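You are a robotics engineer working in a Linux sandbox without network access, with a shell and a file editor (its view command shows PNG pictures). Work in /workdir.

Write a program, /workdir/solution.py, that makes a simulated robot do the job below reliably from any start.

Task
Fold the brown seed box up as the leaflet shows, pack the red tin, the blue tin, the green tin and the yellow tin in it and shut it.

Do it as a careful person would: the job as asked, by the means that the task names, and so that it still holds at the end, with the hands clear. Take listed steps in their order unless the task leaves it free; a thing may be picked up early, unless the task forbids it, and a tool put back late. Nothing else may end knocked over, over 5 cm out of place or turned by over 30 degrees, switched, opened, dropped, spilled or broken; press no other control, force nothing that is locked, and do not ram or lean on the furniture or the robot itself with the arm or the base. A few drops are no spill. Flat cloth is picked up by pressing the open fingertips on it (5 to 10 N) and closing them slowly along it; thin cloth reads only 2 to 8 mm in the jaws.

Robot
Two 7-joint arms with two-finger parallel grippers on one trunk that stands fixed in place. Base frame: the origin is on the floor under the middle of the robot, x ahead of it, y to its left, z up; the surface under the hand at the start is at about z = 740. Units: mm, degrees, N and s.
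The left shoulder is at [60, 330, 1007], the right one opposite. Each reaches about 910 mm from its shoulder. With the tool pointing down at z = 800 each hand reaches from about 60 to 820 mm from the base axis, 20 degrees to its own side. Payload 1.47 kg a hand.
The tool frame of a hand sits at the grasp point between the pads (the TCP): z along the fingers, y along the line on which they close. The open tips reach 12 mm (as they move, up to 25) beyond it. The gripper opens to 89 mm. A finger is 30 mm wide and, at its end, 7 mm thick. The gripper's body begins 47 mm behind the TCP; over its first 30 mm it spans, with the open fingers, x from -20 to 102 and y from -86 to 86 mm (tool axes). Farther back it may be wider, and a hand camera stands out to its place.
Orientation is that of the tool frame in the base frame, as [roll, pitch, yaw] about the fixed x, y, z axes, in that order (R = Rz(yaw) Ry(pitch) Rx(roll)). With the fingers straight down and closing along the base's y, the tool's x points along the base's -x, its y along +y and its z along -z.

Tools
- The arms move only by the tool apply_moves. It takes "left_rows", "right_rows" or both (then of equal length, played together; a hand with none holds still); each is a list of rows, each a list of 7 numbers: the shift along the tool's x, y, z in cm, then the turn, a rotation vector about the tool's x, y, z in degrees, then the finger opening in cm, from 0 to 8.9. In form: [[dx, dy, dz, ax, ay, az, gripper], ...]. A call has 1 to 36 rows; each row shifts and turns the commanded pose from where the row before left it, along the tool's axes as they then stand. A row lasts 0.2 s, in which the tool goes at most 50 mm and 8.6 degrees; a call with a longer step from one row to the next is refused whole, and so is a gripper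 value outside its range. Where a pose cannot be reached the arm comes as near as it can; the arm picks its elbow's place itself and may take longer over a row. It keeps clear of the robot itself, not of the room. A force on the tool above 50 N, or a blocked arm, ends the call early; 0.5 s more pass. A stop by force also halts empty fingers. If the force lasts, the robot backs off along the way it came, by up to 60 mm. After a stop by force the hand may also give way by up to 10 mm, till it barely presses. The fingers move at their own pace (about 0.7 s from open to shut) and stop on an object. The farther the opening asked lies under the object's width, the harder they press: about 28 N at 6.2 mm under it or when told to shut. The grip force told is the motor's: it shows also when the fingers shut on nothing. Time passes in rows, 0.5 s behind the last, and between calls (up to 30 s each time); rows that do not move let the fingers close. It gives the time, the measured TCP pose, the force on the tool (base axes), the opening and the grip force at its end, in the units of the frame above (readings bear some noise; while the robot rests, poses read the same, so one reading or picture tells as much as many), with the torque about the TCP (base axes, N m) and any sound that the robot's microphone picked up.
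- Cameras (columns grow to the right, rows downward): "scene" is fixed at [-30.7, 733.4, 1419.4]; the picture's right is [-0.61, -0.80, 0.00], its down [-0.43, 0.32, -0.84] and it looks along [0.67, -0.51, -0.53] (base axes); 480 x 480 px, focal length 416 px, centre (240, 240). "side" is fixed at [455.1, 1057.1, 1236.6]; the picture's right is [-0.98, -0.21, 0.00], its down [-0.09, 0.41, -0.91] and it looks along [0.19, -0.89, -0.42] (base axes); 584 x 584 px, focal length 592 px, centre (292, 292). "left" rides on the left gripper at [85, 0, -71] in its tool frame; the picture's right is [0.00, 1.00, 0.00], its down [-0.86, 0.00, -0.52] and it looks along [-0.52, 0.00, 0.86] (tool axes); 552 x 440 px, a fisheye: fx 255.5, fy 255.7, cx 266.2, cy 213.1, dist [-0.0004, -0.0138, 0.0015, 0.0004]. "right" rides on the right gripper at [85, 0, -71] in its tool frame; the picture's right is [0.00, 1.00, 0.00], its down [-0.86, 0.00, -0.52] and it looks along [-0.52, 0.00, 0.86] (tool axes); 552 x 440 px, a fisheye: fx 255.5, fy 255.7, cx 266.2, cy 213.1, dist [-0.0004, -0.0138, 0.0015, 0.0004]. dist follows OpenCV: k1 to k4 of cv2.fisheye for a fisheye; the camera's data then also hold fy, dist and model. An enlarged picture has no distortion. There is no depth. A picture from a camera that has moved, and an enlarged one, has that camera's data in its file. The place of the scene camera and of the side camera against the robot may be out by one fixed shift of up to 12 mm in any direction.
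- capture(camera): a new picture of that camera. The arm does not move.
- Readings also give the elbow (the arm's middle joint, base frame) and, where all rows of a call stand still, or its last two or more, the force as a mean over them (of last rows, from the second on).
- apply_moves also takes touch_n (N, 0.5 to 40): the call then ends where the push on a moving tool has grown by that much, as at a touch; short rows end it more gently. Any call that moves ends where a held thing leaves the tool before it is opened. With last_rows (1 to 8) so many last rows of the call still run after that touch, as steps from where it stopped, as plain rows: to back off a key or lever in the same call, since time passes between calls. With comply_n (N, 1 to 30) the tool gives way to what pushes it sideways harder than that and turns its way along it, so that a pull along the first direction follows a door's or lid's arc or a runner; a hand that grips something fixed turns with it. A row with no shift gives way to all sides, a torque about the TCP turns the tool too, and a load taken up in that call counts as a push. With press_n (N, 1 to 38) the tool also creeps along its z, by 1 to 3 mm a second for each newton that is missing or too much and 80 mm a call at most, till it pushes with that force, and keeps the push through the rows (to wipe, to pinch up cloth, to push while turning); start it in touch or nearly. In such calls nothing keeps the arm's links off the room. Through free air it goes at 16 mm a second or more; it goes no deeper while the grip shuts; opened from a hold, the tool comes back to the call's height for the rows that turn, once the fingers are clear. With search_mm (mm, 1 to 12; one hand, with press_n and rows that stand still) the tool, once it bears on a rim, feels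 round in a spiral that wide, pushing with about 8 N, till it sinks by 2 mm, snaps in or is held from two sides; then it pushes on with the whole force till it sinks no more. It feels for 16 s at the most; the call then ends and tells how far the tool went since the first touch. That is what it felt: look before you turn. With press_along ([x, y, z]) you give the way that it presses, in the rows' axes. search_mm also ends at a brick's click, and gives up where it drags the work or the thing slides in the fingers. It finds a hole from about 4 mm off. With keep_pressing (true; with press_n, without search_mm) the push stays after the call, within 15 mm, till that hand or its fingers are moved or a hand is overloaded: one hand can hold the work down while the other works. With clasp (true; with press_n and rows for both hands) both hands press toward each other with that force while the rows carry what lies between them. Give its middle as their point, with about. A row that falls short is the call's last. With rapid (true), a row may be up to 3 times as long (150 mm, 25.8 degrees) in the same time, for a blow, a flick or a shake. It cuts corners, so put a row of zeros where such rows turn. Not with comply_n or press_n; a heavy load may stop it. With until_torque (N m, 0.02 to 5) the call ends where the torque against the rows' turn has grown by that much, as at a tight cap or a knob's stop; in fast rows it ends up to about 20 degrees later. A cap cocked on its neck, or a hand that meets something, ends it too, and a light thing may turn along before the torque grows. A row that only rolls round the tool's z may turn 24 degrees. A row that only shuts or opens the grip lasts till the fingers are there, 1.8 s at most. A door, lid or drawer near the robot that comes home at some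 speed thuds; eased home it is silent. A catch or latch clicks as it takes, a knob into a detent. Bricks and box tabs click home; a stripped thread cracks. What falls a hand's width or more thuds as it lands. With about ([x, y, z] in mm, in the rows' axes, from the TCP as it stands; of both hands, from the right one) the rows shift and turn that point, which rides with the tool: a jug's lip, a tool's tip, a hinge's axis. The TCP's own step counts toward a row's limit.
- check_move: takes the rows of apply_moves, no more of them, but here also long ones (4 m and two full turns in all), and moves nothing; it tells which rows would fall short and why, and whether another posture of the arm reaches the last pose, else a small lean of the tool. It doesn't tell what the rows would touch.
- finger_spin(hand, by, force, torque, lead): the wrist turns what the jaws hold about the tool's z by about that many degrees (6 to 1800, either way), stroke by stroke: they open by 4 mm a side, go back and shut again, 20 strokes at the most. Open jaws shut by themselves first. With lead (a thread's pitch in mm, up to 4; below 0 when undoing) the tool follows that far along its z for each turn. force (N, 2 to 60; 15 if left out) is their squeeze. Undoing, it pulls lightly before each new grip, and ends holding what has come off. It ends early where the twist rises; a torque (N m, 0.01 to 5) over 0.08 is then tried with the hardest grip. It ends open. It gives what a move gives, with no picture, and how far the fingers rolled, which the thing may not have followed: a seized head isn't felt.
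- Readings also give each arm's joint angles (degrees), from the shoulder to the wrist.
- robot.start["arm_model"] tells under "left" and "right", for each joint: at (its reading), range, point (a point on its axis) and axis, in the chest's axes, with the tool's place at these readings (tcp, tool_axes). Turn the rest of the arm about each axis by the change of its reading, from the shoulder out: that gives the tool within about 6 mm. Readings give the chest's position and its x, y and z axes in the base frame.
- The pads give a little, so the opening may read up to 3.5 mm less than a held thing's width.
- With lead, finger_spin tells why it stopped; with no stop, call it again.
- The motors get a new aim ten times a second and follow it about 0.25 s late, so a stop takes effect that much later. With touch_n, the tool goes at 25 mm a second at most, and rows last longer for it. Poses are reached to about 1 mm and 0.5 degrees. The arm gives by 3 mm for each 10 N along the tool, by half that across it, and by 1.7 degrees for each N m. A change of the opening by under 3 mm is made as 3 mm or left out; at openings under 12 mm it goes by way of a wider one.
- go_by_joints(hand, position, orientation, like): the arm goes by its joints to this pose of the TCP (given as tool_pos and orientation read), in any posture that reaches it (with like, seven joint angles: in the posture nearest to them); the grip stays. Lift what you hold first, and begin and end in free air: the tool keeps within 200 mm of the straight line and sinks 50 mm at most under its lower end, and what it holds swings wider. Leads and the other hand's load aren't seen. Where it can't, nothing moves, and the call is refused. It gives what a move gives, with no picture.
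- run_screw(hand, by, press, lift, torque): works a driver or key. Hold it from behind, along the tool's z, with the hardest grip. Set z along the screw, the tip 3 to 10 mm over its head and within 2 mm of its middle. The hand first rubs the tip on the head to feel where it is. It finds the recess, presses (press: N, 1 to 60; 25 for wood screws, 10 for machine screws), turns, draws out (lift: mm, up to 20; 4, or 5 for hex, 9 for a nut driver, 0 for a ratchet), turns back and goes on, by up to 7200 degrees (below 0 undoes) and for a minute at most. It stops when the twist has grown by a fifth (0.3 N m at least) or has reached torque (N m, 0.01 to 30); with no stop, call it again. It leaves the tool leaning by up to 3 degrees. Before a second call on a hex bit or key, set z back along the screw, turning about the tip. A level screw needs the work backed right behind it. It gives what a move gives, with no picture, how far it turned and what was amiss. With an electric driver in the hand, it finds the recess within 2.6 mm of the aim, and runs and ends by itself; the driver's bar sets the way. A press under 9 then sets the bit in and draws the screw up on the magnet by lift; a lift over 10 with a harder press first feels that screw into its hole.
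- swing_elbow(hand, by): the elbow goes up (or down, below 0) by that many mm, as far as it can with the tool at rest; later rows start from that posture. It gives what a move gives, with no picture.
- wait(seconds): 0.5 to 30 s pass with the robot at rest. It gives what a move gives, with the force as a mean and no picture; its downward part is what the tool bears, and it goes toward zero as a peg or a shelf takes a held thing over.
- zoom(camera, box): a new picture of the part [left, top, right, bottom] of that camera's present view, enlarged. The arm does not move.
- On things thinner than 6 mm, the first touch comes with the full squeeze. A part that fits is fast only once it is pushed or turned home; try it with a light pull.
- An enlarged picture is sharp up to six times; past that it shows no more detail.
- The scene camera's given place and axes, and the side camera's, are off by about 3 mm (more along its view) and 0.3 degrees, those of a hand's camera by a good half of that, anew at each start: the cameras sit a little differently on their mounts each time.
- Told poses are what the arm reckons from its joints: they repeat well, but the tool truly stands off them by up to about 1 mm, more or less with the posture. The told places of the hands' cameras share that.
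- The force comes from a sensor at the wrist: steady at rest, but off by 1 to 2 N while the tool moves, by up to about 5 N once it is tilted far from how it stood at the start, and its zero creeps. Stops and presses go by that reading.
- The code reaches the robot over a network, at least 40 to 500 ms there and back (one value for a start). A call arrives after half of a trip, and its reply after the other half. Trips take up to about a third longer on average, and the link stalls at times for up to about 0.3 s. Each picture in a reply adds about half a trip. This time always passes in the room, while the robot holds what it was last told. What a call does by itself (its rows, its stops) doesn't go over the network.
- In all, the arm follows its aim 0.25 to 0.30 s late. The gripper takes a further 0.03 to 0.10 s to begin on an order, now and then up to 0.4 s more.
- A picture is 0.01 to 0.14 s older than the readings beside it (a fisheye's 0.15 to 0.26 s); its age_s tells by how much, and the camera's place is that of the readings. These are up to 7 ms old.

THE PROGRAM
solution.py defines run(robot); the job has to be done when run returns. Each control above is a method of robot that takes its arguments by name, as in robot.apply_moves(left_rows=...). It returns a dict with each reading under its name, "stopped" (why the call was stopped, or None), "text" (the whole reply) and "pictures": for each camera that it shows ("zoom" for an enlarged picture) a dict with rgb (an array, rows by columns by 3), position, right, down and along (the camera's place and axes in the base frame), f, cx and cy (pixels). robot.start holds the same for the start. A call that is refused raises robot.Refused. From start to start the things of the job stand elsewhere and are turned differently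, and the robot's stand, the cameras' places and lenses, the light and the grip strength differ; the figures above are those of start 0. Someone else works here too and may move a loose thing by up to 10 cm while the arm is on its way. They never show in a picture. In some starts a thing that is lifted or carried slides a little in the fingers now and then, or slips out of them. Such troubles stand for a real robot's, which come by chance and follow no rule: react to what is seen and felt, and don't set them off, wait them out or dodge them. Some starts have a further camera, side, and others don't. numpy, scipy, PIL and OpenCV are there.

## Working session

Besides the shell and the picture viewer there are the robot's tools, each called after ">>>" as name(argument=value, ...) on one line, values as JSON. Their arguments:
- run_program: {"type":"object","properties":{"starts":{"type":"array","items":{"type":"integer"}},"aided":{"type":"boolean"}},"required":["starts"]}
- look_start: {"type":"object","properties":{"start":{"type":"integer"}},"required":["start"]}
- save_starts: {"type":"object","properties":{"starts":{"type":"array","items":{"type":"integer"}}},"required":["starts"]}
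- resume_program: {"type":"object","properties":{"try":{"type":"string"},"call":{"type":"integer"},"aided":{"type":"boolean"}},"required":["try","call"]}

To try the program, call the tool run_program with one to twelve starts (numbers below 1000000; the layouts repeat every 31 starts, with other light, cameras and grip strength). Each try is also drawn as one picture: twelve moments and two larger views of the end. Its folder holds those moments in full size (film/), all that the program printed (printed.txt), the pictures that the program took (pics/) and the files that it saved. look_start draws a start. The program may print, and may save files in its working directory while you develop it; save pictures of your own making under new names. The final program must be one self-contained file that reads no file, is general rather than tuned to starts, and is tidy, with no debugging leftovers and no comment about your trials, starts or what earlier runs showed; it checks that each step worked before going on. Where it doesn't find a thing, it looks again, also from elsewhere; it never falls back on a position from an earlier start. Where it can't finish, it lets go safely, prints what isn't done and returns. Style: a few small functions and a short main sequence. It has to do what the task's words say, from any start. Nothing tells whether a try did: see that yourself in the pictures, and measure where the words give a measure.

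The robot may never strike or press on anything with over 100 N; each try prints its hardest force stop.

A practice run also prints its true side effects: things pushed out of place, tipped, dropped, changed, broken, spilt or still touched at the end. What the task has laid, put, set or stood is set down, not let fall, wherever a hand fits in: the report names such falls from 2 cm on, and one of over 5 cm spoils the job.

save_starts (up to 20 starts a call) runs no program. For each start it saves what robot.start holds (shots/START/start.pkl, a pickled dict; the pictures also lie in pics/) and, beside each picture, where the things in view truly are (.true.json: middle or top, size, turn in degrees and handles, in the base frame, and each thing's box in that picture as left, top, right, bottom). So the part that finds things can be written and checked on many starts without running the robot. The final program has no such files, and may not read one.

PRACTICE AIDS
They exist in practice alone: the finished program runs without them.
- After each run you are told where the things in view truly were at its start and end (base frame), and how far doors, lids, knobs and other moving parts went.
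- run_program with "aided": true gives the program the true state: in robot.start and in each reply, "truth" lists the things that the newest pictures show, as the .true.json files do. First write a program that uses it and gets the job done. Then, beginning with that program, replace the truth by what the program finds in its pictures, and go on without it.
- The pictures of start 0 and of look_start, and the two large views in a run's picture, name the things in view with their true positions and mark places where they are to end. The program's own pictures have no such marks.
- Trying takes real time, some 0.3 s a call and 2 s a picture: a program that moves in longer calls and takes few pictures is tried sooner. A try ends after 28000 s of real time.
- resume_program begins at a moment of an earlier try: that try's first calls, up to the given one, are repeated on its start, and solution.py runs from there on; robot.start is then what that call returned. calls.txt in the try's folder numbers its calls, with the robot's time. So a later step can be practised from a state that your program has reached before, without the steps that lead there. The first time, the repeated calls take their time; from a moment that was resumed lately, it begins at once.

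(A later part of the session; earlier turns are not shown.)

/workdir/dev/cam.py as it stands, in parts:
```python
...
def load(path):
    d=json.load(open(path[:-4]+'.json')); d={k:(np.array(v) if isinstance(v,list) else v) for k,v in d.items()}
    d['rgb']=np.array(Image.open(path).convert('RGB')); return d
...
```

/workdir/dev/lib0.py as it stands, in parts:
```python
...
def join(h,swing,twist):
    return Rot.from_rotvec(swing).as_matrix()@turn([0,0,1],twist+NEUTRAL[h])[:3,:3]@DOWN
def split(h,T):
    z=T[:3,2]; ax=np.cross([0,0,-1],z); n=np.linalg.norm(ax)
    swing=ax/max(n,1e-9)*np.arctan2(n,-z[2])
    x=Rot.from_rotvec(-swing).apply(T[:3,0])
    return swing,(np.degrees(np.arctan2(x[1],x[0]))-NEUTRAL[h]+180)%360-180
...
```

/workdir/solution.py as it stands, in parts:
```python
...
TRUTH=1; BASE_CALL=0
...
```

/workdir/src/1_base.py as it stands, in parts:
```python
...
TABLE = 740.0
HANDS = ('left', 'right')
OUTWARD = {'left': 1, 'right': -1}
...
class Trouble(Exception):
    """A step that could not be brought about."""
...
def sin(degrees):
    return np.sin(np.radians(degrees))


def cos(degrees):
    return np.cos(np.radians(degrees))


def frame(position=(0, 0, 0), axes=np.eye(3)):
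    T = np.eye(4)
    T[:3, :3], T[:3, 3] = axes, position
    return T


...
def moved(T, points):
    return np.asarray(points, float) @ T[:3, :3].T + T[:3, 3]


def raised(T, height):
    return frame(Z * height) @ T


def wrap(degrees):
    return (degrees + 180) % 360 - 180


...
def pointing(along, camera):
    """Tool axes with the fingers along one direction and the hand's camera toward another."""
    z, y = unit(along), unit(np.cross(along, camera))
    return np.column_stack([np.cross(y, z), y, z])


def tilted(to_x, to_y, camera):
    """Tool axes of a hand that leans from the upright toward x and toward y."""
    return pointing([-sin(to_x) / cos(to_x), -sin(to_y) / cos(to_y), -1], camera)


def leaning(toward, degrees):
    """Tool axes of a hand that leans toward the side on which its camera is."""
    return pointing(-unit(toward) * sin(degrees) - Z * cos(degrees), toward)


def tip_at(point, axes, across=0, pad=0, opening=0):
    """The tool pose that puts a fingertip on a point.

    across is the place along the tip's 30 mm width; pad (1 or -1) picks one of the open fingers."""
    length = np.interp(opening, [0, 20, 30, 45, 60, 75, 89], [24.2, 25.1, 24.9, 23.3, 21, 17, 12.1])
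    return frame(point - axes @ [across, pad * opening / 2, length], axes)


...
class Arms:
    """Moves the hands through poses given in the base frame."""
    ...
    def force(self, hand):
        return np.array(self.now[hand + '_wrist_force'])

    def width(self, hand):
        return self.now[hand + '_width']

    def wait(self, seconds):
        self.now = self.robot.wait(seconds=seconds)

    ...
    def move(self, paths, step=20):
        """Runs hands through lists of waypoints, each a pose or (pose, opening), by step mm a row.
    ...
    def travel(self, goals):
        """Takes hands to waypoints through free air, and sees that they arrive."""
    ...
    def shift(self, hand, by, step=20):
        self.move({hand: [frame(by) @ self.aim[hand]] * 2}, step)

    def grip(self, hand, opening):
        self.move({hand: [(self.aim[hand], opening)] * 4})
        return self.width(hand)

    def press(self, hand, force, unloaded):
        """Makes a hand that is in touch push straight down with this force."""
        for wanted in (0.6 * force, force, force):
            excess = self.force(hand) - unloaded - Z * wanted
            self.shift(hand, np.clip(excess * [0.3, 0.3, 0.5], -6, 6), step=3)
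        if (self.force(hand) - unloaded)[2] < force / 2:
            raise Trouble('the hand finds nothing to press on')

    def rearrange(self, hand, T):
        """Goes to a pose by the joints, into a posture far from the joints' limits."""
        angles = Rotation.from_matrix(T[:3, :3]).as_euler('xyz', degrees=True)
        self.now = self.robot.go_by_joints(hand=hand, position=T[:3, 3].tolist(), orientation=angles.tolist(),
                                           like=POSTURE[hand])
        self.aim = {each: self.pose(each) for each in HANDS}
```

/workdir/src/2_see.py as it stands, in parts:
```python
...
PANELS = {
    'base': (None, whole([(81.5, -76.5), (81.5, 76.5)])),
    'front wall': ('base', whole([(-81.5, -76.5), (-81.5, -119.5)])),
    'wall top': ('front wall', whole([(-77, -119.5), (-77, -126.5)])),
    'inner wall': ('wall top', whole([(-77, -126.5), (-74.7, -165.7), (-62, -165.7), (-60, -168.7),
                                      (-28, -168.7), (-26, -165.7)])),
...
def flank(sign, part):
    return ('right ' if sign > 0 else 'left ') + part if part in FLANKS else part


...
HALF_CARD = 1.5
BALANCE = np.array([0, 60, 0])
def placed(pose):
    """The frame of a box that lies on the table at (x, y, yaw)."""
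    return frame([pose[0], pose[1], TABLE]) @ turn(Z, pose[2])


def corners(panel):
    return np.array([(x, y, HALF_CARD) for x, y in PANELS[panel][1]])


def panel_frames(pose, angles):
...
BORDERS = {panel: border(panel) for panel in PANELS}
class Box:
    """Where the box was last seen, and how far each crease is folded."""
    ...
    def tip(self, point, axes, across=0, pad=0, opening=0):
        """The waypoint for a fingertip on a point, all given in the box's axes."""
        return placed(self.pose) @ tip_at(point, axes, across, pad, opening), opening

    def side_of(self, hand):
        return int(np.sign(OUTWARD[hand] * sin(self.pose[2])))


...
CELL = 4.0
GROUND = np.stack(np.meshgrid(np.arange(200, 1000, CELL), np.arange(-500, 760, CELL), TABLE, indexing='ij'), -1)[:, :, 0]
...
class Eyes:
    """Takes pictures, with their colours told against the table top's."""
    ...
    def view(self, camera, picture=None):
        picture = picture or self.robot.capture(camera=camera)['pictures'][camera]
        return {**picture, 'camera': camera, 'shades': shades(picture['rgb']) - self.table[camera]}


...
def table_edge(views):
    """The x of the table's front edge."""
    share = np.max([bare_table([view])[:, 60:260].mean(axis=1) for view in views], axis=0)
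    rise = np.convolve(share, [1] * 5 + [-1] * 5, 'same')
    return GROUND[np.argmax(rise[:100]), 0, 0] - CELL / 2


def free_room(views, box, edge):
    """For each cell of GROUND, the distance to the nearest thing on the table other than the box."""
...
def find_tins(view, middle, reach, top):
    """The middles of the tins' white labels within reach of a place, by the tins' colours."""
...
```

View /workdir/view/a.png

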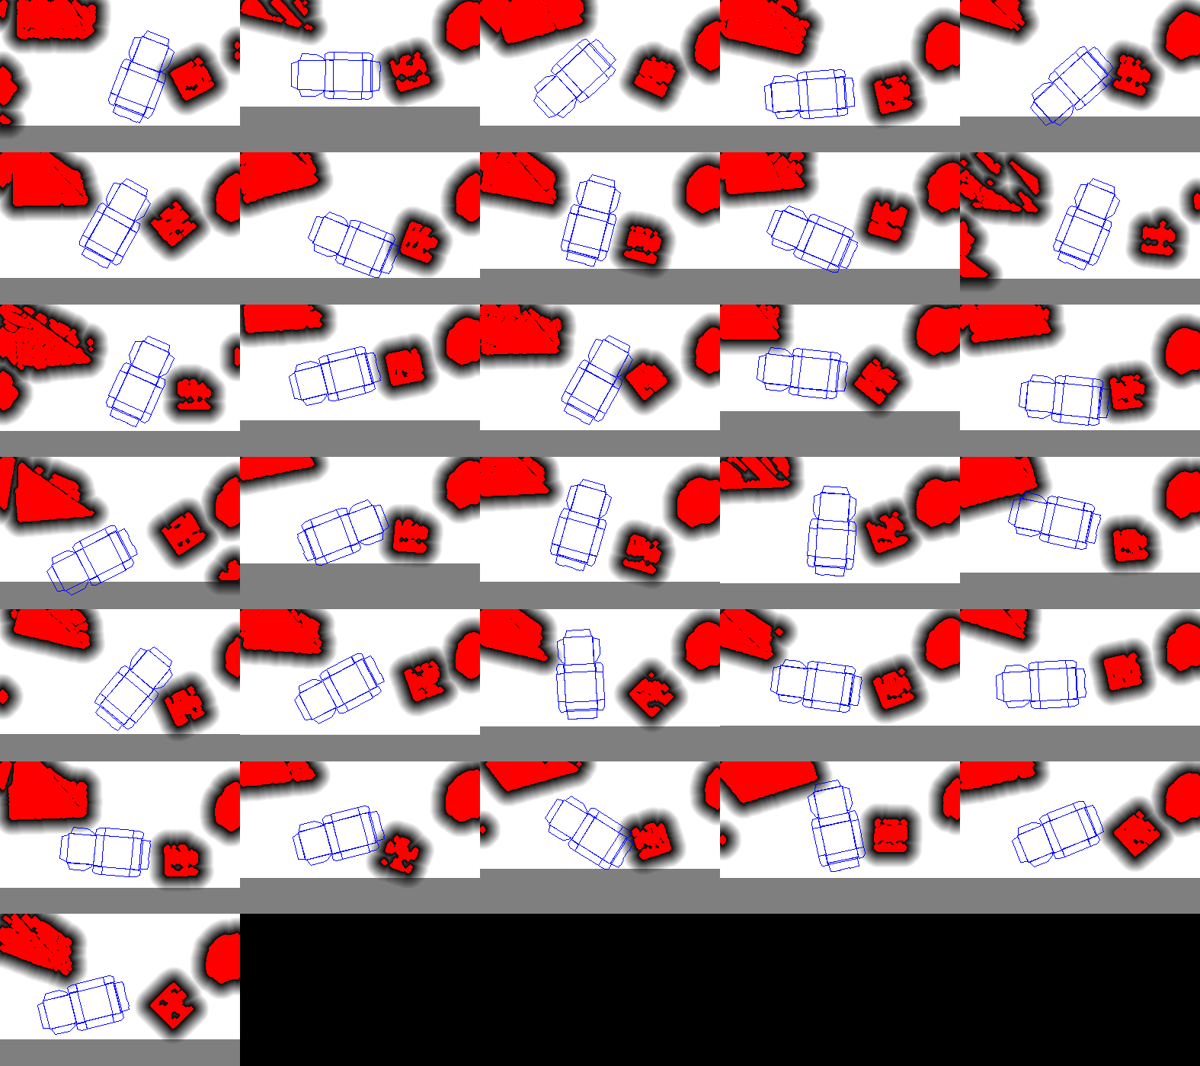

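```bash
cd /workdir; ls src; cat > src/3_job.py <<'E'


# ---------------------------------------------------------------- looking and holding

class Job:
    """The arms, the cameras and what has been seen so far."""

    def __init__(self, robot):
        self.arms, self.eyes, self.box = Arms(robot), Eyes(robot), Box()
        self.edge = self.room = None
        self.middle = np.array([520, 170, TABLE])

    def look(self, cameras=HANDS, creases=()):
        pass

    def aside(self, hand, spread=170):
        """A pose out of the other hand's way, from which the camera overlooks the table."""
        out = OUTWARD[hand] * Y
        return tip_at(self.middle + spread * out + 180 * Z, leaning(out, 10))

    def watch(self, *hands, y=0, creases=()):
        """Lifts hands to their own sides of the box and looks at it from there."""
        centre = self.box.point([0, y, 115])
        self.arms.travel({hand: tip_at(centre + 120 * OUTWARD[hand] * Y, leaning(OUTWARD[hand] * Y, 22))
                          for hand in hands})
        self.look(hands, creases)

    def clearance(self, points):
        cells = np.moveaxis((points - GROUND[0, 0])[..., :2] / CELL, -1, 0)
        return ndimage.map_coordinates(self.room, cells, order=1, mode='nearest')


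def survey(job):
    """Finds the blank, the table's edge and the free room on the table."""
    views = [job.eyes.view(camera, job.arms.now['pictures'][camera]) for camera in (*HANDS, 'scene')]
    job.arms.rearrange('left', job.aside('left'))
    job.arms.rearrange('right', job.aside('right'))
    job.arms.travel({hand: job.aside(hand) for hand in HANDS})
    views += job.look()
    job.edge = table_edge([view for view in views if view['camera'] in HANDS])
    job.room = free_room(views, job.box, job.edge)


@contextmanager
def holding(job, hand, way, axes, force=20, across=15):
    """A closed hand comes in along a way of points, pins the card at the last, and afterwards leaves again."""
    path = [job.box.tip(point, axes, across) for point in way]
    job.arms.travel({hand: path[0]})
    unloaded = job.arms.force(hand)
    job.arms.move({hand: path[1:-1] + [raised(path[-1][0], z) for z in (9, 5, 2, -1, -4)]})
    job.arms.press(hand, force, unloaded)
    yield
    job.arms.move({hand: [raised(path[-1][0], 9)] + path[-2::-1]}, step=12)


def holding_base(job, hand, toward=(1, 0), y=0):
    sign = job.box.side_of(hand)
    return holding(job, hand, [(20 * sign, y, 75), (20 * sign, y, 3)], leaning([sign * toward[0], toward[1], 0], 22))


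def crease(job, hand, panel, least, fold, y=0):
    """Folds a panel, each time a little further, until it is seen to rest at the least angle."""
    for further in (0, 5, 10):
        fold(further)
        job.watch(hand, y=y, creases=[panel])
        if job.box.angles[panel] >= least:
            return
    raise Trouble(f'the {panel} does not stay folded')


def outer_face(hinge, outward, angle, radius, off=0, inward=Z):
    """A point on (or off) the outside of a panel that is folded from outward toward inward by an angle."""
    along, normal = cos(angle) * outward + sin(angle) * inward, sin(angle) * outward - cos(angle) * inward
    return hinge + radius * along + (HALF_CARD + off) * normal


# ---------------------------------------------------------------- moving the box

def station(job, x, yaw, part):
    """The pose at this x and yaw, nearest to the middle of the work, at which a panel has room beside it."""
    for y in job.middle[1] + np.arange(0, 70, 5):
        if job.clearance(moved(placed((x, y, yaw)), part)).min() > 12:
            break
    return np.array([x, y, yaw])


def plan_route(job, goal):
    """Frames that lead the box to a goal, clear of other things and with its weight over the table."""
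    pose = job.box.pose
    start, end = (moved(placed(p), BALANCE) for p in (pose, goal))
    turned = (goal[2] - pose[2] + 150) % 360 - 150
    rim = np.vstack([moved(T, BORDERS[panel][0][::5]) for panel, T in panel_frames((0, 0, 0), job.box.angles).items()])
    rim = (rim - BALANCE) @ [1, 1j, 0]

    def route(via):
        return np.vstack([np.linspace([*start[:2], 0], via, 11)[:-1], np.linspace(via, [*end[:2], turned], 11)])

    def cost(via):
        x, y, yaw = route(via).T
        swept = (x + 1j * y)[:, None] + np.exp(1j * np.radians(pose[2] + yaw))[:, None] * rim
        room = job.clearance(np.stack([swept.real, swept.imag, 0 * swept.real], -1))
        return abs(np.diff(swept, axis=0)).max(axis=1).sum() + 0.2 * (np.maximum(0, 25 - room.min(axis=1)) ** 2).sum()

    vias = [(x, y, share * turned) for x in job.edge + np.arange(55, 200, 20)
            for y in job.middle[1] + np.arange(-60, 150, 20) for share in np.linspace(0, 1, 6)]
    best = min(vias + [(*(start + end)[:2] / 2, turned / 2)], key=cost)
    return [placed((x, y, pose[2] + yaw)) @ frame(-BALANCE) for x, y, yaw in route(best)]


def drag_spots(job, frames):
    """Two spots on the blank, far apart, that stay over the table and in the hands' reach along the frames."""
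    spots = np.array([(x, y, 3) for x in range(-90, 91, 15) for y in range(-125, 251, 15)
                      if abs(x) <= 45 or -90 < y < 90 or (abs(x) <= 75 and 170 < y < 225)])
    tracks = np.array([moved(T, spots) for T in frames])
    usable = {hand: ((tracks[..., 0] > job.edge + 30)
                     & (np.hypot(tracks[..., 0] - 60, tracks[..., 1] - 245 * OUTWARD[hand]) < 665)).all(axis=0)
              for hand in HANDS}
    apart = (tracks[:, :, None, 1] - tracks[:, None, :, 1]).min(axis=0)
    off_balance = np.linalg.norm((spots[:, None] + spots[None]) / 2 - BALANCE, axis=-1)
    merit = np.where(usable['left'][:, None] & usable['right'] & (apart > 110), np.minimum(apart, 220) - off_balance / 2, -np.inf)
    pair = np.unravel_index(np.argmax(merit), merit.shape)
    return dict(zip(HANDS, spots[list(pair)])) if np.isfinite(merit.max()) else None


def is_at(box, goal, within=6, degrees=3):
    return np.hypot(*(box.pose - goal)[:2]) < within and abs(wrap(box.pose[2] - goal[2])) < degrees


def drag_to_edge(job):
    """Slides the blank under two fingertips until its front end overhangs the table."""
    arms, box = job.arms, job.box
    goal = station(job, job.edge + 36, -90, [(148, y, 0) for y in range(-30, 130, 10)])
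    axes = {hand: leaning(OUTWARD[hand] * Y, 20) for hand in HANDS}
    for _ in range(14):
        if is_at(box, goal):
            return
        frames = plan_route(job, goal)
        while True:
            spots = drag_spots(job, frames)
            tracks = {hand: np.array([moved(T, spot) for T in frames]) for hand, spot in (spots or {}).items()}
            if spots and max(np.linalg.norm(np.diff(t, axis=0), axis=1).sum() for t in tracks.values()) < 190:
                break
            if len(frames) < 3:
                raise Trouble('the blank lies out of reach')
            frames.pop()
        # The card lags behind the fingertips, so they overshoot at both ends.
        paths = {hand: [tip_at(p + 0.2 * (p - track.mean(axis=0)), axes[hand], 15) for p in track]
                 for hand, track in tracks.items()}
        arms.travel({hand: raised(paths[hand][0], 50) for hand in HANDS})
        arms.move({hand: [raised(path[0], z) for z in (9, 5, 2, -1, -3, -5, -5)] + [raised(T, -5) for T in path]
                   + [raised(path[-1], z) for z in (-5, -5, 50)] for hand, path in paths.items()})
        arms.travel({hand: job.aside(hand) for hand in HANDS})
        job.look()
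    raise Trouble('the blank does not slide to the edge of the table')


def carry(job, goal):
    """The left hand takes the tray by a side wall and moves it, just clear of the table, to a pose."""
    arms, box = job.arms, job.box
    hold = tip_at((81.5, 30, 10), tilted(0, 0, -Y))
    for _ in range(5):
        if is_at(box, goal, 10, 4):
            return
        frames = plan_route(job, goal)
        arms.travel({'right': job.aside('right', 330), 'left': (raised(frames[0] @ hold, 60), 30)})
        arms.move({'left': [frames[0] @ hold]}, step=15)
        if 1 < arms.grip('left', 0) < 6:
            arms.move({'left': [raised(T @ hold, 8) for T in frames] + [frames[-1] @ hold]}, step=15)
        arms.grip('left', 30)
        arms.shift('left', 70 * Z)
        job.watch(*HANDS, y=40)
    raise Trouble('the tray does not get to its place')


# ---------------------------------------------------------------- folding

def fold_flank(job, hand, part, y_lift, y_push, top, seconds):
    """Lifts a side or a lid wing where it overhangs the table, then pushes it over from behind."""
    box, sign = job.box, job.box.side_of(hand)
    hinge, rim = corners(flank(1, part))[0, 0], corners(flank(1, part))[:, 0].max()

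    def finger(angle, y, off=0, beside=0):
        axes = leaning(sign * X, np.interp(angle, [110, 160], [25, 5]))
        radius, past = (rim - hinge, 10) if angle < 65 else (rim - hinge - 8.5, 0)
        point = outer_face([sign * (hinge + beside), y, HALF_CARD], sign * X, angle, radius, off)
        return box.tip(point + past * axes[:, 2], axes, -15)[0]

    now, lifted = box.angles[flank(sign, part)], top / 2
    if now < 30:
        path = [finger(now, y_lift, beside=14)] + [finger(a, y_lift) for a in np.arange(now, lifted, 7)]
        path += [finger(lifted - 27, y, 3) for y in (y_lift, y_push)]
        now = lifted - 17
    else:
        path = [finger(now, y_push, beside=14)]
    job.arms.travel({hand: raised(path[0], 70)})
    job.arms.move({hand: path + [finger(a, y_push) for a in [*np.arange(now, top - 20, 8), *np.linspace(top - 20, top, 9)]]})
    job.arms.wait(seconds)
    clear = finger(66, y_push, 12)
    job.arms.move({hand: [finger(a, y_push) for a in np.arange(top - 20, 70, -15)] + [clear, raised(clear, 50)]})


def raise_side(job, hand):
    crease(job, hand, flank(job.box.side_of(hand), 'side'), 86,
           lambda further: fold_flank(job, hand, 'side', -58, -10, 170 + further, 15))


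def fold_ear(job, hand, end, top):
    """Sweeps the front (end -1) or back (end 1) ear of a raised side round into the box."""
    box, sign = job.box, job.box.side_of(hand)

    def finger(angle, off=0):
        hinge = [sign * (80 + np.interp(angle, [30, 80], [16, -18])),
                 end * (74.7 + np.interp(angle, [-20, 20], [-8, 8])) - 1.5, 18]
        point = outer_face(hinge, end * Y, angle, 34.5 - 1.5 * end, off, -sign * X)
        return box.tip(point, tilted(15 * sign, 15 * (end < 0), sign * X))[0]

    now = min(60, box.angles[flank(sign, 'back ear' if end > 0 else 'front ear')] - 10)
    job.arms.travel({hand: raised(finger(now, 14), 50)})
    job.arms.move({hand: [finger(now, 14)] + [finger(a) for a in [*np.arange(now, top, 10), top, top, top]]}, step=15)
    job.arms.move({hand: [finger(top - 20), finger(top - 40), raised(finger(top - 40), 50)]}, step=15)


def square_side(job, hand):
    """Nudges a side upright again, since folding its ears levers it open."""
    sign = job.box.side_of(hand)
    path = [job.box.tip((sign * x, 0, z), leaning(sign * X, 25), -15) for x, z in ((108, 70), (108, 32), (80.5, 32))]
    job.arms.travel({hand: path[0]})
    job.arms.move({hand: path[1:] + path[-1:] * 4 + path[1::-1]}, step=12)


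def turn_ears_in(job, hand):
    sign = job.box.side_of(hand)
    crease(job, hand, flank(sign, 'back ear'), 86, lambda further: fold_ear(job, hand, 1, 170 + further))
    square_side(job, hand)
    crease(job, hand, flank(sign, 'front ear'), 72, lambda further: fold_ear(job, hand, -1, 155 + further))
    square_side(job, hand)


def lift_from_beside(job, hand, under, reach_in, top, let_go):
    """Slips a slanting finger under an overhanging panel from the side, and folds the panel up to an angle.

    under(angle, off) is the fingertip's place at x = 0."""
    sign = job.box.side_of(hand)

    def finger(angle, x=reach_in, off=0):
        return job.box.tip(under(angle, off) + sign * x * X, leaning(sign * X, 45), -15)[0]

    beside, leaving = finger(0, reach_in + 45, 8), finger(let_go, reach_in + 55, 8)
    job.arms.travel({hand: raised(beside, 95)})
    job.arms.move({hand: [beside, finger(0, off=8)] + [finger(a) for a in np.linspace(0, top, 16)]})
    job.arms.wait(2)
    job.arms.move({hand: [finger(a) for a in np.linspace(top, let_go, 7)]
                   + [finger(let_go, off=8), leaving, raised(leaving, max(0, TABLE + 95 - leaving[2, 3]))]})


def raise_front_wall(job, hand):
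    def under(angle, off):
        return outer_face([0, -86.5, -18.5], -Y, angle, np.interp(angle, [0, 60], [22, 42]), off)

    crease(job, hand, 'front wall', 33, lambda further: lift_from_beside(job, hand, under, 62, 90, 40))


def roll_front_wall(job, hand):
    """Curls the wall top over and the inner wall down, and clicks the tabs into their slots."""
    arms, box = job.arms, job.box

    def pad(y, z, opening=0, lean=25):
        return box.tip((0, y - 76.5, z), tilted(0, -lean, X), pad=-1, opening=opening)

    def squeezing(angle):
        y, lean = 7 + 27 * cos(angle) + 1.5 * sin(angle), min(25, 35 * (1 - angle / 90))
        return pad(y - 2 * cos(angle), 44.5 - 32 * sin(angle) + 1.5 * cos(angle), (y + 1.5) / cos(lean), lean)

    arms.travel({hand: pad(-85, 110, lean=0)})
    arms.travel({hand: pad(-88, 42, lean=0)})
    arms.move({hand: [pad(-89 * cos(a) - 9, 89 * sin(a) - 7.5, lean=np.interp(a, [35, 80], [0, 20])) for a in range(30, 86, 5)]})
    arms.move({hand: [pad(*p) for p in ((-5, 78), (8, 76), (17, 71), (25, 63), (30, 54), (32, 46), (32, 41))]}, step=4)
    arms.move({hand: [pad(24, 68)] + [pad(8, 78, opening) for opening in (0, 0, *range(12, 49, 6))]}, step=6)
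    arms.move({hand: [pad(*p, 48) for p in ((15, 72), (22, 64), (27, 56), (30, 48), (31, 41), (31, 34))]}, step=4)
    arms.move({hand: [squeezing(a) for a in range(30, 91, 15) for _ in range(3)]}, step=5)
    arms.grip(hand, 3)
    for _ in range(7):
        if arms.width(hand) < 12:
            break
        arms.shift(hand, 2 * Z)
        arms.grip(hand, 3)
    closed = arms.width(hand) < 12
    arms.grip(hand, 35)
    arms.shift(hand, 45 * Z)
    if not closed:
        raise Trouble('the inner wall does not go down')
    arms.grip(hand, 0)
    with holding(job, hand, [(0, -73, 58), (0, -73, 46)], tilted(0, 0, X), force=19, across=0):
        arms.wait(1)
    job.watch(hand, creases=['front wall', 'wall top', 'inner wall'])


def fold_tray(job):
    """Leaflet steps 2 to 6: sides up, ears in, front wall up, over and down."""
    with holding_base(job, 'left'):
        raise_side(job, 'right')
    job.watch(*HANDS)
    with holding_base(job, 'right'):
        raise_side(job, 'left')
        turn_ears_in(job, 'left')
    job.watch(*HANDS)
    with holding_base(job, 'left', toward=(0.6, 0.8), y=25):
        job.watch('right')
        turn_ears_in(job, 'right')
        raise_front_wall(job, 'right')
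        roll_front_wall(job, 'right')
    job.watch(*HANDS)


def holding_lid(job, hand, toward=(1, 0)):
    """Lays the raised lid flat on the table, which tips the empty tray up, and pins it there."""
    sign = job.box.side_of(hand)
    way = [outer_face([-5 * sign, 76.5, HALF_CARD], Y, angle, 103.5, -3) for angle in (*range(64, 10, -6), 0)]
    return holding(job, hand, [way[0] + [0, 15, 25]] + way, leaning([sign * toward[0], toward[1], 0], 25))


def fold_wing(job, hand):
    crease(job, hand, flank(job.box.side_of(hand), 'lid wing'), 50,
           lambda further: fold_flank(job, hand, 'lid wing', 236, 190, 122 + further, 0.5), y=190)


def fold_flap(job, hand, top):
    box, sign = job.box, job.box.side_of(hand)

    def under(angle, off):
        return outer_face([0, 270.6, -13.5], Y, angle, np.interp(angle, [0, 60], [20, 32]), off)

    def finger(point):
        return box.tip(np.add(point, [5 * sign, 269.6, 0]), leaning(sign * X, 30), 15)[0]

    def pushing(angle, off=0):
        return finger(outer_face(HALF_CARD * Z, Y, angle, 27, off))

    if box.angles['lid flap'] < 20:
        lift_from_beside(job, hand, under, 50, 80, 40)
    job.arms.travel({hand: finger((0, 42, 60))})
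    job.arms.move({hand: [finger((0, y, z)) for y, z in ((42, 0), (30, 2), (24, 8), (14, 16))]
                   + [pushing(a) for a in np.linspace(90, top, 8)]}, step=10)
    job.arms.wait(10)
    job.arms.move({hand: [pushing(a) for a in range(150, 70, -15)] + [pushing(75, 10), raised(pushing(75, 10), 50)]})


def fold_lid(job):
    """Leaflet steps 7 and 8: back wall up, then the lid's wings and flap in."""
    def under(angle, off):
        return outer_face([0, 83.5, -11], Y, angle, 160, 1.5 * off)

    carry(job, station(job, job.edge + 196, 90, [(-135, y, 0) for y in range(-80, 190, 10)]))
    with holding_base(job, 'left', toward=(1, -0.3), y=-10):
        crease(job, 'right', 'back wall', 30, lambda further: lift_from_beside(job, 'right', under, 66, 92, 36), y=100)
    job.watch(*HANDS, y=100)
    with holding_lid(job, 'right'):
        job.watch('left', y=190)
        fold_wing(job, 'left')
    job.watch(*HANDS, y=100)
    with holding_lid(job, 'left'):
        job.watch('right', y=190)
        fold_wing(job, 'right')
        crease(job, 'right', 'lid flap', 76, lambda further: fold_flap(job, 'right', 155 + further), y=190)
    job.watch(*HANDS, y=100)
    nearer = min(job.box.pose[0], max(535, job.edge + 95))
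    carry(job, station(job, nearer, 90, [(-100, y, 0) for y in range(-80, 81, 10)]))


# ---------------------------------------------------------------- packing and shutting

PLACES = {'red': (34, -27), 'blue': (34, 30), 'green': (-34, -27), 'yellow': (-34, 30)}


def pack(job, colour):
    arms, box, hand = job.arms, job.box, 'right'
    axes = tilted(-20, 0, X)

    def over(point, z, axes=axes):
        return frame([point[0], point[1], TABLE + z] - 20 * axes[:, 2], axes)

    arms.travel({hand: (over((560, -160), 200), 68), 'left': job.aside('left', 230)})
    tin = job.tin(colour, (580, -130), 280)
    arms.travel({hand: (over(tin, 90), 68)})
    tin = job.tin(colour, tin, 130)
    arms.move({hand: [over(tin, 60), over(tin, 21)]})
    if not 42 < arms.grip(hand, 40) < 50:
        raise Trouble('no tin')
    place, setting = box.point([*PLACES[colour], 0]), placed(box.pose)[:3, :3] @ tilted(0, 20, -Y)
    arms.move({hand: [over(tin, 72), over(place, 72, setting)]})
    arms.move({hand: [over(place, z, setting) for z in (26, 21, 18, 18)]}, step=15)
    arms.move({hand: [(arms.aim[hand], 54)] * 3 + [over(place, 90, setting)]})
    job.look([hand])


def lid_point(back_wall, lid, x, radius, off=0):
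    """A point on the outside of the lid, for these angles of the back wall and the lid."""
    hinge = np.array([x, 76.5 + 43.1 * cos(back_wall), HALF_CARD + 43.1 * sin(back_wall)])
    return outer_face(hinge, Y, back_wall + lid, radius, off)


def behind_lid(box, back_wall, lid, off=0, x=0, radius=125):
    """The waypoint of a closed right hand that pushes the lid from behind."""
    if back_wall + lid < 90:
        point = lid_point(back_wall, lid, x, 144.5, off) - 22 * Z
    else:
        point = lid_point(back_wall, lid, x, radius, off)
    return box.tip(point + 7 * Y, tilted(-20, 0, X), -15)


def astride_wing(box, hand, lid, x, opening=33, off=0):
    """The waypoint of a hand with one finger on the lid at x and the other on the wing beside it."""
    sign, slope = box.side_of(hand), max(90 + lid, 128)
    axes = pointing([1.15 * sign * cos(slope), 0, -1], [0, cos(slope), sin(slope)])
    pad = np.sign(axes[:, 1] @ [0, sin(slope), -cos(slope)])
    return box.tip(lid_point(90, lid, sign * x, 115, off) + axes[:, 2], axes, 14, pad, opening)


def swing_lid_over(job):
    """With the left hand on the front wall, the right one brings the lid over till the wings near the sides."""
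    arms, box = job.arms, job.box
    first = box.angles['back wall'] - 6
    start = behind_lid(box, first, 0, 10)[0]
    arms.travel({'right': raised(start, 90)})
    arms.move({'right': [start]})
    with holding(job, 'left', [(35, -73, 85), (35, -73, 46)], tilted(20, -15, -Y), force=11, across=-8):
        arms.move({'right': [behind_lid(box, a, 0) for a in np.linspace(first, 90, 7)]
                   + [behind_lid(box, 90, a) for a in (10, 20, 30, 35)]}, step=15)
        arms.move({'right': [astride_wing(box, 'right', 36, x, 0) for x in (10, 70)]
                   + [astride_wing(box, 'right', 38, 70, opening) for opening in (12, 20, 27, 33)]}, step=10)
    arms.shift('left', 125 * Y, step=40)


def guide_wings_in(job):
    arms, box = job.arms, job.box

    def both(*places, step):
        arms.move({hand: [astride_wing(box, hand, *place) for place in places] for hand in HANDS}, step)

    arms.travel({'left': astride_wing(box, 'left', 38, 135, off=8)})
    arms.move({'left': [astride_wing(box, 'left', 38, 70, off=8)]}, step=15)
    both((38, 70), (38, 52), step=3)
    both(*[(lid, 52) for lid in (45, 52, 58, 64)], step=5)
    both((64, 70), (64, 110, 33, 30), step=8)


def tuck_flap_in(job):
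    arms, box = job.arms, job.box

    def on_lid(lid, off=0):
        return behind_lid(box, 90, lid, off, -15, 110)

    def at_flap(y, z=53, x=20):
        return box.tip((x, y, z), tilted(20, -10, -Y), -15)

    arms.travel({'left': at_flap(-105, 70, 130), 'right': on_lid(62, 40)})
    arms.move({'left': [at_flap(-95)], 'right': [on_lid(62, 5)]}, step=15)
    arms.move({'right': [on_lid(70)]}, step=6)
    arms.move({'left': [at_flap(-63.5)]}, step=6)
    arms.move({'right': [on_lid(75), on_lid(80)]}, step=4)
    arms.move({'left': [at_flap(-95), at_flap(-100, 90, 150)]}, step=15)
    arms.move({'right': [on_lid(lid) for lid in (85, 88, 90, 91.5, 91.5)]}, step=4)
    arms.move({'right': [on_lid(90, 60)]}, step=15)


def shut(job):
    job.arms.rearrange('right', job.aside('right'))
    job.watch(*HANDS, y=40)
    swing_lid_over(job)
    guide_wings_in(job)
    job.look()
    tuck_flap_in(job)
    job.watch(*HANDS, creases=['lid'])


def run(robot):
    job = Job(robot)
    survey(job)
    drag_to_edge(job)
    fold_tray(job)
    fold_lid(job)
    for colour in PLACES:
        pack(job, colour)
    shut(job)
E
cat > dev/shim.py <<'E'


# ======== development shim ========
import sys, pickle, inspect, os, time as _time
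np.set_printoptions(suppress=True, linewidth=200, precision=1)
SHORT={'front wall':'FW','wall top':'WT','inner wall':'IW','left front ear':'LFE','right front ear':'RFE','left back ear':'LBE','right back ear':'RBE','left side':'LS','right side':'RS','back wall':'BW','lid':'LID','lid flap':'FL','left lid wing':'LW','right lid wing':'RW'}
class Spy:
    def __init__(s, robot):
        s.r=robot; s.start=robot.start; s.Refused=robot.Refused; s.n=BASE_CALL; s.ang={}; s.shown={}; s.box=None; s.tins=[]; s.arms=None; s.note(robot.start)
    def note(s,r):
        tins=[]
        for t in r.get('truth',[]):
            if t['name']=='brown seed box': s.box=[*t['centre'],t['yaw'],t['tilt']]
            elif 'now' in t and t['name'][15:] in SHORT: s.ang[t['name'][15:]]=t['now']
            elif t['name'].endswith('tin'): tins.append(t['centre'])
        if tins: s.tins=tins
    def __getattr__(s,name):
        def call(**kw):
            r=getattr(s.r,name)(**kw); s.n+=1; s.note(r)
            who=[f.function for f in inspect.stack(0)[1:8] if f.function not in('move','<lambda>','__enter__','__exit__','call','crease','run','real_run','<dictcomp>','<listcomp>')][:2]
            now={SHORT[k]:round(v) for k,v in s.ang.items()}
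            if s.box: now['box']=','.join(str(round(v)) for v in s.box)
            ch=' '.join(f'{k}={v}' for k,v in now.items() if (s.shown.get(k,0)!=v if k=='box' else abs(s.shown.get(k,0)-v)>1))
            for e in ch.split(): s.shown[e.split('=')[0]]=now[e.split('=')[0]]
            o=''
            if 'left_wrist_force' in r and name!='capture':
                for h in HANDS:
                    F=np.array(r[h+'_wrist_force']); w=r[h+'_width']
                    if np.linalg.norm(F)>2.5: o+=f" {h[0]}F{','.join(str(round(v)) for v in F)}"
                    if w>0.5 and s.shown.get(h)!=round(w): o+=f" {h[0]}w{w}"
                    s.shown[h]=round(w)
            ex=[e[:170] for e in r['text'].split('\n') if e and not e.startswith(('time','left_','right_','chest')) and 'stops so far' not in e and 'joints allow' not in e] if name=='apply_moves' else []
            if ex and 'out of reach' in ' '.join(ex): ex.append(str([r[h+'_joint angles'] for h in HANDS]))
            if name not in('capture','zoom') and (ch or ex or who[0] not in('travel','shift')): print(f"{s.n} t{r['time']:.0f} {'<'.join(who)}{o} {ch}",*ex)
            return r
        return call
def keep(job,views,tag,**kw):
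    spy=job.arms.robot
    pickle.dump(dict(views=[{k:v for k,v in w.items() if k!='shades'} for w in views],box=spy.box,ang=dict(spy.ang),tins=spy.tins,table=job.eyes.table,
        tools={h:job.arms.pose(h) for h in HANDS},jaw=dict(job.arms.jaw),who=[f.function for f in inspect.stack(0)[2:7]],**kw),open(f'{tag}_{spy.n:03d}.pkl','wb'))
def true_look(job,cameras=HANDS,creases=()):
    spy=job.arms.robot; views=[job.eyes.view(c) for c in cameras]; keep(job,views,'look',creases=creases)
    x,y,z,yaw,tilt=spy.box
    d=76.5*(1-cos(tilt)); job.box.pose=np.array([x+d*sin(yaw),y-d*cos(yaw),yaw],float); job.box.angles.update(spy.ang)
    return views
def true_tin(job,colour,middle,reach):
    v=job.eyes.view('right'); keep(job,[v],'tin'); f=find_tins(v,middle,reach,771); T=np.array(job.arms.robot.tins); T=T[T[:,1]<70]
    p=f.get(colour,np.array([*middle[:2],771])); t=T[np.argmin(np.hypot(*(T-p)[:,:2].T))]; print('   tin',colour,colour in f,(p-t)[:2]); return t
if TRUTH: Job.look=true_look; Job.tin=true_tin
real_run=run
def run(robot):
    sys.stdout=open('log.txt','w',buffering=1); t=_time.time()
    try: (resume if BASE_CALL else real_run)(Spy(robot))
    except Exception:
        import traceback; print(traceback.format_exc()[-700:])
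    print('real',round(_time.time()-t))
E
cat > dev/build.sh <<'E'
#!/bin/bash
# build.sh            final file;  build.sh TRUTH(0/1) [call resume_file]  dev file
cd /workdir; cat src/1_base.py src/2_see.py src/3_job.py > solution.py
if [ -n "$1" ]; then echo -e "\nTRUTH=$1; BASE_CALL=${2:-0}" >> solution.py; cat dev/shim.py $3 >> solution.py; fi
python3 -m py_compile solution.py
E
chmod +x dev/build.sh; dev/build.sh 1
cat > dev/t2.py <<'E'
exec(open('src/1_base.py').read()+open('src/2_see.py').read()+open('src/3_job.py').read())
import pickle,json,types,time
from PIL import Image
np.set_printoptions(suppress=True,precision=0)
for s in range(31):
    st=pickle.load(open(f'shots/{s}/start.pkl','rb')); job=Job(types.SimpleNamespace(start=st))
    t=[x for x in json.load(open(f'shots/{s}/pics/000_left.true.json'))['things'] if x['name']=='brown seed box'][0]
    V=[job.eyes.view(c,st['pictures'][c]) for c in ('left','right','scene')]
    b=job.box; b.pose=np.array([*t['centre'][:2],t['yaw']])
    job.edge=table_edge(V[:2]); job.room=free_room(V,b,job.edge)
    goal = station(job, job.edge + 36, -90, [(148, y, 0) for y in range(-30, 130, 10)]); o=[]; t0=time.time()
    rim=np.vstack([BORDERS[p][0] for p in PANELS])
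    while not is_at(b,goal) and len(o)<6:
        frames=plan_route(job,goal)
        while True:
            spots = drag_spots(job, frames)
            tracks = {hand: np.array([moved(T, spot) for T in frames]) for hand, spot in (spots or {}).items()}
            if spots and max(np.linalg.norm(np.diff(t, axis=0), axis=1).sum() for t in tracks.values()) < 190: break
            frames.pop()
        T=frames[-1]; b.pose=np.array([T[0,3],T[1,3],np.degrees(np.arctan2(T[1,0],T[0,0]))])
        o.append(f"{b.pose}c{min(job.clearance(moved(T,rim)).min() for T in frames[1:]):.0f}")
    g2=station(job, job.edge + 196, 90, [(-135, y, 0) for y in range(-80, 190, 10)])
    for p in PANELS:
        if 'lid' not in p and p!='back wall': b.angles[p]=90
    fr=plan_route(job,g2); rim=np.vstack([moved(T,BORDERS[p][0]) for p,T in panel_frames((0,0,0),b.angles).items()])
    print(s,t['yaw'],goal,*o,'| carry',g2,round(min(job.clearance(moved(T,rim)).min() for T in fr)),round(time.time()-t0,1))
E
python3 dev/t2.py
```

```text
1_base.py
2_see.py
0 -111.0 [374. 170. -90.] [410. 154. -98.]c37 [374. 170. -90.]c150 | carry [534. 170.  90.] 135 0.4
1 -1.0 [474. 170. -90.] [500. 153. -63.]c38 [474. 170. -90.]c88 | carry [634. 170.  90.] 23 0.4
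2 43.0 [374. 170. -90.] [528. 167. -10.]c44 [427. 160. -64.]c43 [374. 170. -90.]c112 | carry [534. 170.  90.] 42 0.6
3 4.0 [374. 170. -90.] [423. 159. -45.]c46 [374. 170. -90.]c47 | carry [534. 170.  90.] 31 0.4
4 42.0 [422. 170. -90.] [512. 138.   2.]c19 [436. 150. -62.]c11 [422. 170. -90.]c102 | carry [582. 170.  90.] 28 0.6
5 -119.0 [374. 170. -90.] [415. 174. -94.]c52 [374. 170. -90.]c77 | carry [534. 170.  90.] 52 0.4
6 -22.0 [374. 170. -90.] [399. 159. -79.]c14 [374. 170. -90.]c133 | carry [534. 170.  90.] 48 0.4
7 -105.0 [422. 170. -90.] [422. 170. -90.]c48 | carry [582. 170.  90.] 20 0.2
8 -23.0 [422. 170. -90.] [422. 170. -90.]c70 | carry [582. 170.  90.] 23 0.2
9 -112.0 [370. 170. -90.] [412. 162. -96.]c108 [370. 170. -90.]c104 | carry [530. 170.  90.] 77 0.4
10 -114.0 [370. 170. -90.] [411. 139. -96.]c75 [370. 170. -90.]c67 | carry [530. 170.  90.] 45 0.4
11 14.0 [426. 170. -90.] [548. 170. -42.]c28 [432. 170. -88.]c57 | carry [586. 170.  90.] 26 0.4
12 -119.0 [374. 170. -90.] [404. 172. -92.]c18 [374. 170. -90.]c63 | carry [534. 170.  90.] 24 0.4
13 -6.0 [474. 215. -90.] [578. 243. -36.]c19 [510. 223. -68.]c21 [474. 215. -90.]c43 | carry [634. 200.  90.] 21 0.5
14 -6.0 [374. 170. -90.] [439. 186. -66.]c10 [374. 170. -90.]c92 | carry [534. 170.  90.] 24 0.4
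15 27.0 [378. 170. -90.] [420. 136. -34.]c44 [378. 170. -90.]c22 | carry [538. 170.  90.] 26 0.4
16 -159.0 [474. 170. -90.] [ 499.  197. -101.]c39 [474. 170. -90.]c96 | carry [634. 170.  90.] 27 0.4
17 -106.0 [378. 170. -90.] [418. 184. -93.]c56 [378. 170. -90.]c44 | carry [538. 170.  90.] 22 0.4
18 -94.0 [370. 170. -90.] [370. 170. -90.]c56 | carry [530. 170.  90.] 28 0.2
19 -12.0 [426. 170. -90.] [503. 162. -56.]c18 [426. 170. -90.]c61 | carry [586. 170.  90.] 31 0.4
20 -130.0 [378. 170. -90.] [ 410.  156. -100.]c48 [378. 170. -90.]c132 | carry [538. 170.  90.] 79 0.4
21 28.0 [374. 170. -90.] [511. 155. -29.]c53 [408. 163. -75.]c43 [374. 170. -90.]c103 | carry [534. 170.  90.] 122 0.6
22 -87.0 [418. 170. -90.] [418. 170. -90.]c59 | carry [578. 170.  90.] 27 0.2
23 -8.0 [422. 170. -90.] [447. 164. -77.]c54 [422. 170. -90.]c108 | carry [582. 170.  90.] 36 0.4
24 3.0 [422. 170. -90.] [515. 178. -40.]c54 [422. 170. -90.]c69 | carry [582. 170.  90.] 28 0.4
25 -5.0 [370. 170. -90.] [413. 146. -59.]c23 [370. 170. -90.]c47 | carry [530. 170.  90.] 63 0.4
26 15.0 [422. 180. -90.] [551. 198. -35.]c19 [422. 180. -90.]c22 | carry [582. 170.  90.] 19 0.4
27 -32.0 [470. 170. -90.] [479. 165. -84.]c20 [470. 170. -90.]c100 | carry [630. 170.  90.] 23 0.4
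28 -78.0 [422. 170. -90.] [431. 168. -89.]c33 [422. 170. -90.]c101 | carry [582. 170.  90.] 22 0.4
29 22.0 [422. 170. -90.] [556. 165. -32.]c42 [430. 168. -87.]c65 [422. 170. -90.]c112 | carry [582. 170.  90.] 43 0.6
30 14.0 [374. 170. -90.] [465. 177. -28.]c21 [378. 168. -86.]c19 [374. 170. -90.]c89 | carry [534. 170.  90.] 22 0.6
```

```bash
cd /workdir; dev/build.sh 1
```

```text
(no output)
```

>>> run_program(starts=[3,13], aided=true)

```text
start 3: the program ran to its end; ended at 326 s after 139 calls; force stops 0; side effects: swap box is still touched; swap box front is still touched; swap box roll is still touched; swap box inner is still touched; picture: runs/046_start3/film.png
truly, at the start (base frame, mm): brown seed box middle [503.0, 223.0, 741.0], turned 4.0 degrees; tin middle [447.0, -123.0, 758.0], turned -89.0 degrees; brown seed box inside top [503.0, 225.0, 743.0], turned 4.0 degrees; tin middle [466.0, -205.0, 758.0], turned -80.0 degrees; tin middle [529.0, -104.0, 758.0], turned -71.0 degrees; tin middle [548.0, -186.0, 758.0], turned -62.0 degrees; brown seed box left side middle [400.0, 216.0, 741.0], turned to 0.0 degrees (shut 90.0, open 0.0); brown seed box left front ear middle [407.0, 116.0, 741.0], turned to -0.0 degrees (shut 90.0, open 0.0); brown seed box front wall middle [510.0, 125.0, 741.0], turned to -0.0 degrees (shut 90.0, open 0.0); brown seed box left back ear middle [393.0, 313.0, 741.0], turned to 0.0 degrees (shut 90.0, open 0.0); brown seed box wall top middle [512.0, 101.0, 741.0], turned to -0.0 degrees (shut 90.0, open 0.0); brown seed box inner wall middle [514.0, 76.0, 741.0], turned to 0.0 degrees (shut 90.0, open 0.0); brown seed box back wall middle [495.0, 321.0, 741.0], turned to -0.0 degrees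 (shut 90.0, open 0.0); tin board middle [498.0, -154.0, 745.0], turned -77.0 degrees; brown seed box right side middle [606.0, 231.0, 741.0], turned to 0.0 degrees (shut 90.0, open 0.0); brown seed box right front ear middle [613.0, 131.0, 741.0], turned to -0.0 degrees (shut 90.0, open 0.0)
truly, at the end (base frame, mm): brown seed box middle [388.0, 169.0, 741.0], turned -90.0 degrees; tin middle [447.0, -123.0, 758.0], turned -89.0 degrees; brown seed box inside top [390.0, 169.0, 743.0], turned -90.0 degrees; tin middle [466.0, -205.0, 758.0], turned -80.0 degrees; tin middle [529.0, -104.0, 758.0], turned -71.0 degrees; tin middle [548.0, -186.0, 758.0], turned -62.0 degrees; brown seed box wall top middle [311.0, 169.0, 788.0], turned to 1.5 degrees (shut 90.0, open 0.0); brown seed box front wall middle [311.0, 169.0, 763.0], turned to 90.2 degrees (shut 90.0, open 0.0); brown seed box inner wall middle [312.0, 169.0, 813.0], turned to -1.4 degrees (shut 90.0, open 0.0); brown seed box left front ear middle [314.0, 224.0, 764.0], turned to 89.7 degrees (shut 90.0, open 0.0); brown seed box right front ear middle [315.0, 115.0, 764.0], turned to 89.7 degrees (shut 90.0, open 0.0); brown seed box left side middle [388.0, 251.0, 763.0], turned to 88.8 degrees (shut 90.0, open 0.0); brown seed box left back ear middle [462.0, 227.0, 763.0], turned to 86.8 degrees (shut 90.0, open 0.0); brown seed box back wall middle [486.0, 170.0, 741.0], turned to -0.0 degrees (shut 90.0, open 0.0); brown seed box right back ear middle [462.0, 112.0, 763.0], turned to 88.5 degrees (shut 90.0, open 0.0); brown seed box right side middle [388.0, 88.0, 763.0], turned to 88.8 degrees (shut 90.0, open 0.0)
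truly, parts that move: brown seed box left side turns from 90 (shut) to 0 (open) degrees: 0 at the start, 0 to 159.9 on the way, 88.8 at the end; brown seed box left front ear turns from 90 (shut) to 0 (open) degrees: -0 at the start, -76.4 to 156.8 on the way, 89.7 at the end; brown seed box front wall turns from 90 (shut) to 0 (open) degrees: -0 at the start, -1.2 to 90.6 on the way, 90.2 at the end; brown seed box left back ear turns from 90 (shut) to 0 (open) degrees: 0 at the start, -76.3 to 165.9 on the way, 86.8 at the end; brown seed box wall top turns from 90 (shut) to 0 (open) degrees: -0 at the start, -0 to 89.4 on the way, 1.5 at the end; brown seed box inner wall turns from 90 (shut) to 0 (open) degrees: 0 at the start, -1.4 to 10.9 on the way, -1.4 at the end; brown seed box back wall turns from 90 (shut) to 0 (open) degrees: -0 at the start, -0.1 to -0 on the way, -0 at the end; brown seed box right side turns from 90 (shut) to 0 (open) degrees: 0 at the start, 0 to 158.9 on the way, 88.8 at the end

start 13: the program ran to its end; ended at 625 s after 301 calls; force stops 0; side effects: none; picture: runs/046_start13/film.png
truly, at the start (base frame, mm): brown seed box middle [635.0, 262.0, 741.0], turned -6.0 degrees; tin middle [581.0, -5.0, 758.0], turned -141.0 degrees; brown seed box inside top [636.0, 263.0, 743.0], turned -6.0 degrees; tin middle [528.0, -70.0, 758.0], turned -132.0 degrees; tin middle [647.0, -58.0, 758.0], turned -123.0 degrees; tin middle [594.0, -123.0, 758.0], turned -114.0 degrees; brown seed box left front ear middle [523.0, 172.0, 741.0], turned to -0.0 degrees (shut 90.0, open 0.0); brown seed box left side middle [533.0, 272.0, 741.0], turned to 0.0 degrees (shut 90.0, open 0.0); brown seed box left back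 ear middle [543.0, 369.0, 741.0], turned to 0.0 degrees (shut 90.0, open 0.0); brown seed box front wall middle [625.0, 164.0, 741.0], turned to -0.0 degrees (shut 90.0, open 0.0); brown seed box wall top middle [623.0, 139.0, 741.0], turned to -0.0 degrees (shut 90.0, open 0.0); brown seed box inner wall middle [620.0, 115.0, 741.0], turned to 0.0 degrees (shut 90.0, open 0.0); brown seed box back wall middle [646.0, 359.0, 741.0], turned to -0.0 degrees (shut 90.0, open 0.0); tin board middle [588.0, -64.0, 745.0], turned -129.0 degrees; brown seed box left lid wing middle [563.0, 464.0, 741.0], turned to 0.0 degrees (shut 90.0, open 0.0); brown seed box right front ear middle [727.0, 151.0, 741.0], turned to -0.0 degrees (shut 90.0, open 0.0)
truly, at the end (base frame, mm): brown seed box middle [539.0, 174.0, 741.0], turned 91.0 degrees; tin middle [568.0, 209.0, 755.0], turned -140.0 degrees; brown seed box inside top [538.0, 174.0, 743.0], turned 91.0 degrees; tin middle [511.0, 207.0, 755.0], turned -131.0 degrees; tin middle [567.0, 141.0, 755.0], turned -122.0 degrees; tin middle [511.0, 139.0, 755.0], turned -113.0 degrees; brown seed box left lid wing middle [539.0, 96.0, 767.0], turned to 87.5 degrees (shut 90.0, open 0.0); brown seed box right lid wing middle [536.0, 252.0, 767.0], turned to 87.5 degrees (shut 90.0, open 0.0); brown seed box left side middle [541.0, 93.0, 763.0], turned to 90.0 degrees (shut 90.0, open 0.0); brown seed box right side middle [538.0, 256.0, 763.0], turned to 90.2 degrees (shut 90.0, open 0.0); brown seed box left back ear middle [467.0, 116.0, 763.0], turned to 90.0 degrees (shut 90.0, open 0.0); brown seed box right back ear middle [465.0, 230.0, 763.0], turned to 90.0 degrees (shut 90.0, open 0.0); brown seed box right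 front ear middle [612.0, 230.0, 763.0], turned to 89.6 degrees (shut 90.0, open 0.0); brown seed box left front ear middle [614.0, 121.0, 763.0], turned to 89.5 degrees (shut 90.0, open 0.0); brown seed box lid middle [535.0, 174.0, 783.0], turned to 90.4 degrees (shut 90.0, open 0.0); brown seed box wall top middle [613.0, 175.0, 785.0], turned to 81.6 degrees (shut 90.0, open 0.0)
truly, parts that move: brown seed box left front ear turns from 90 (shut) to 0 (open) degrees: -0 at the start, -72.3 to 155 on the way, 89.5 at the end; brown seed box left side turns from 90 (shut) to 0 (open) degrees: 0 at the start, 0 to 158.6 on the way, 90 at the end; brown seed box left back ear turns from 90 (shut) to 0 (open) degrees: 0 at the start, -72.3 to 163.4 on the way, 90 at the end; brown seed box front wall turns from 90 (shut) to 0 (open) degrees: -0 at the start, -1 to 90.6 on the way, 89.4 at the end; brown seed box wall top turns from 90 (shut) to 0 (open) degrees: -0 at the start, -0 to 90 on the way, 81.6 at the end; brown seed box inner wall turns from 90 (shut) to 0 (open) degrees: 0 at the start, 0 to 109 on the way, 97.3 at the end; brown seed box back wall turns from 90 (shut) to 0 (open) degrees: -0 at the start, -0 to 90.6 on the way, 90.6 at the end; brown seed box left lid wing turns from 90 (shut) to 0 (open) degrees: 0 at the start, -0.7 to 116.5 on the way, 87.5 at the end
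```

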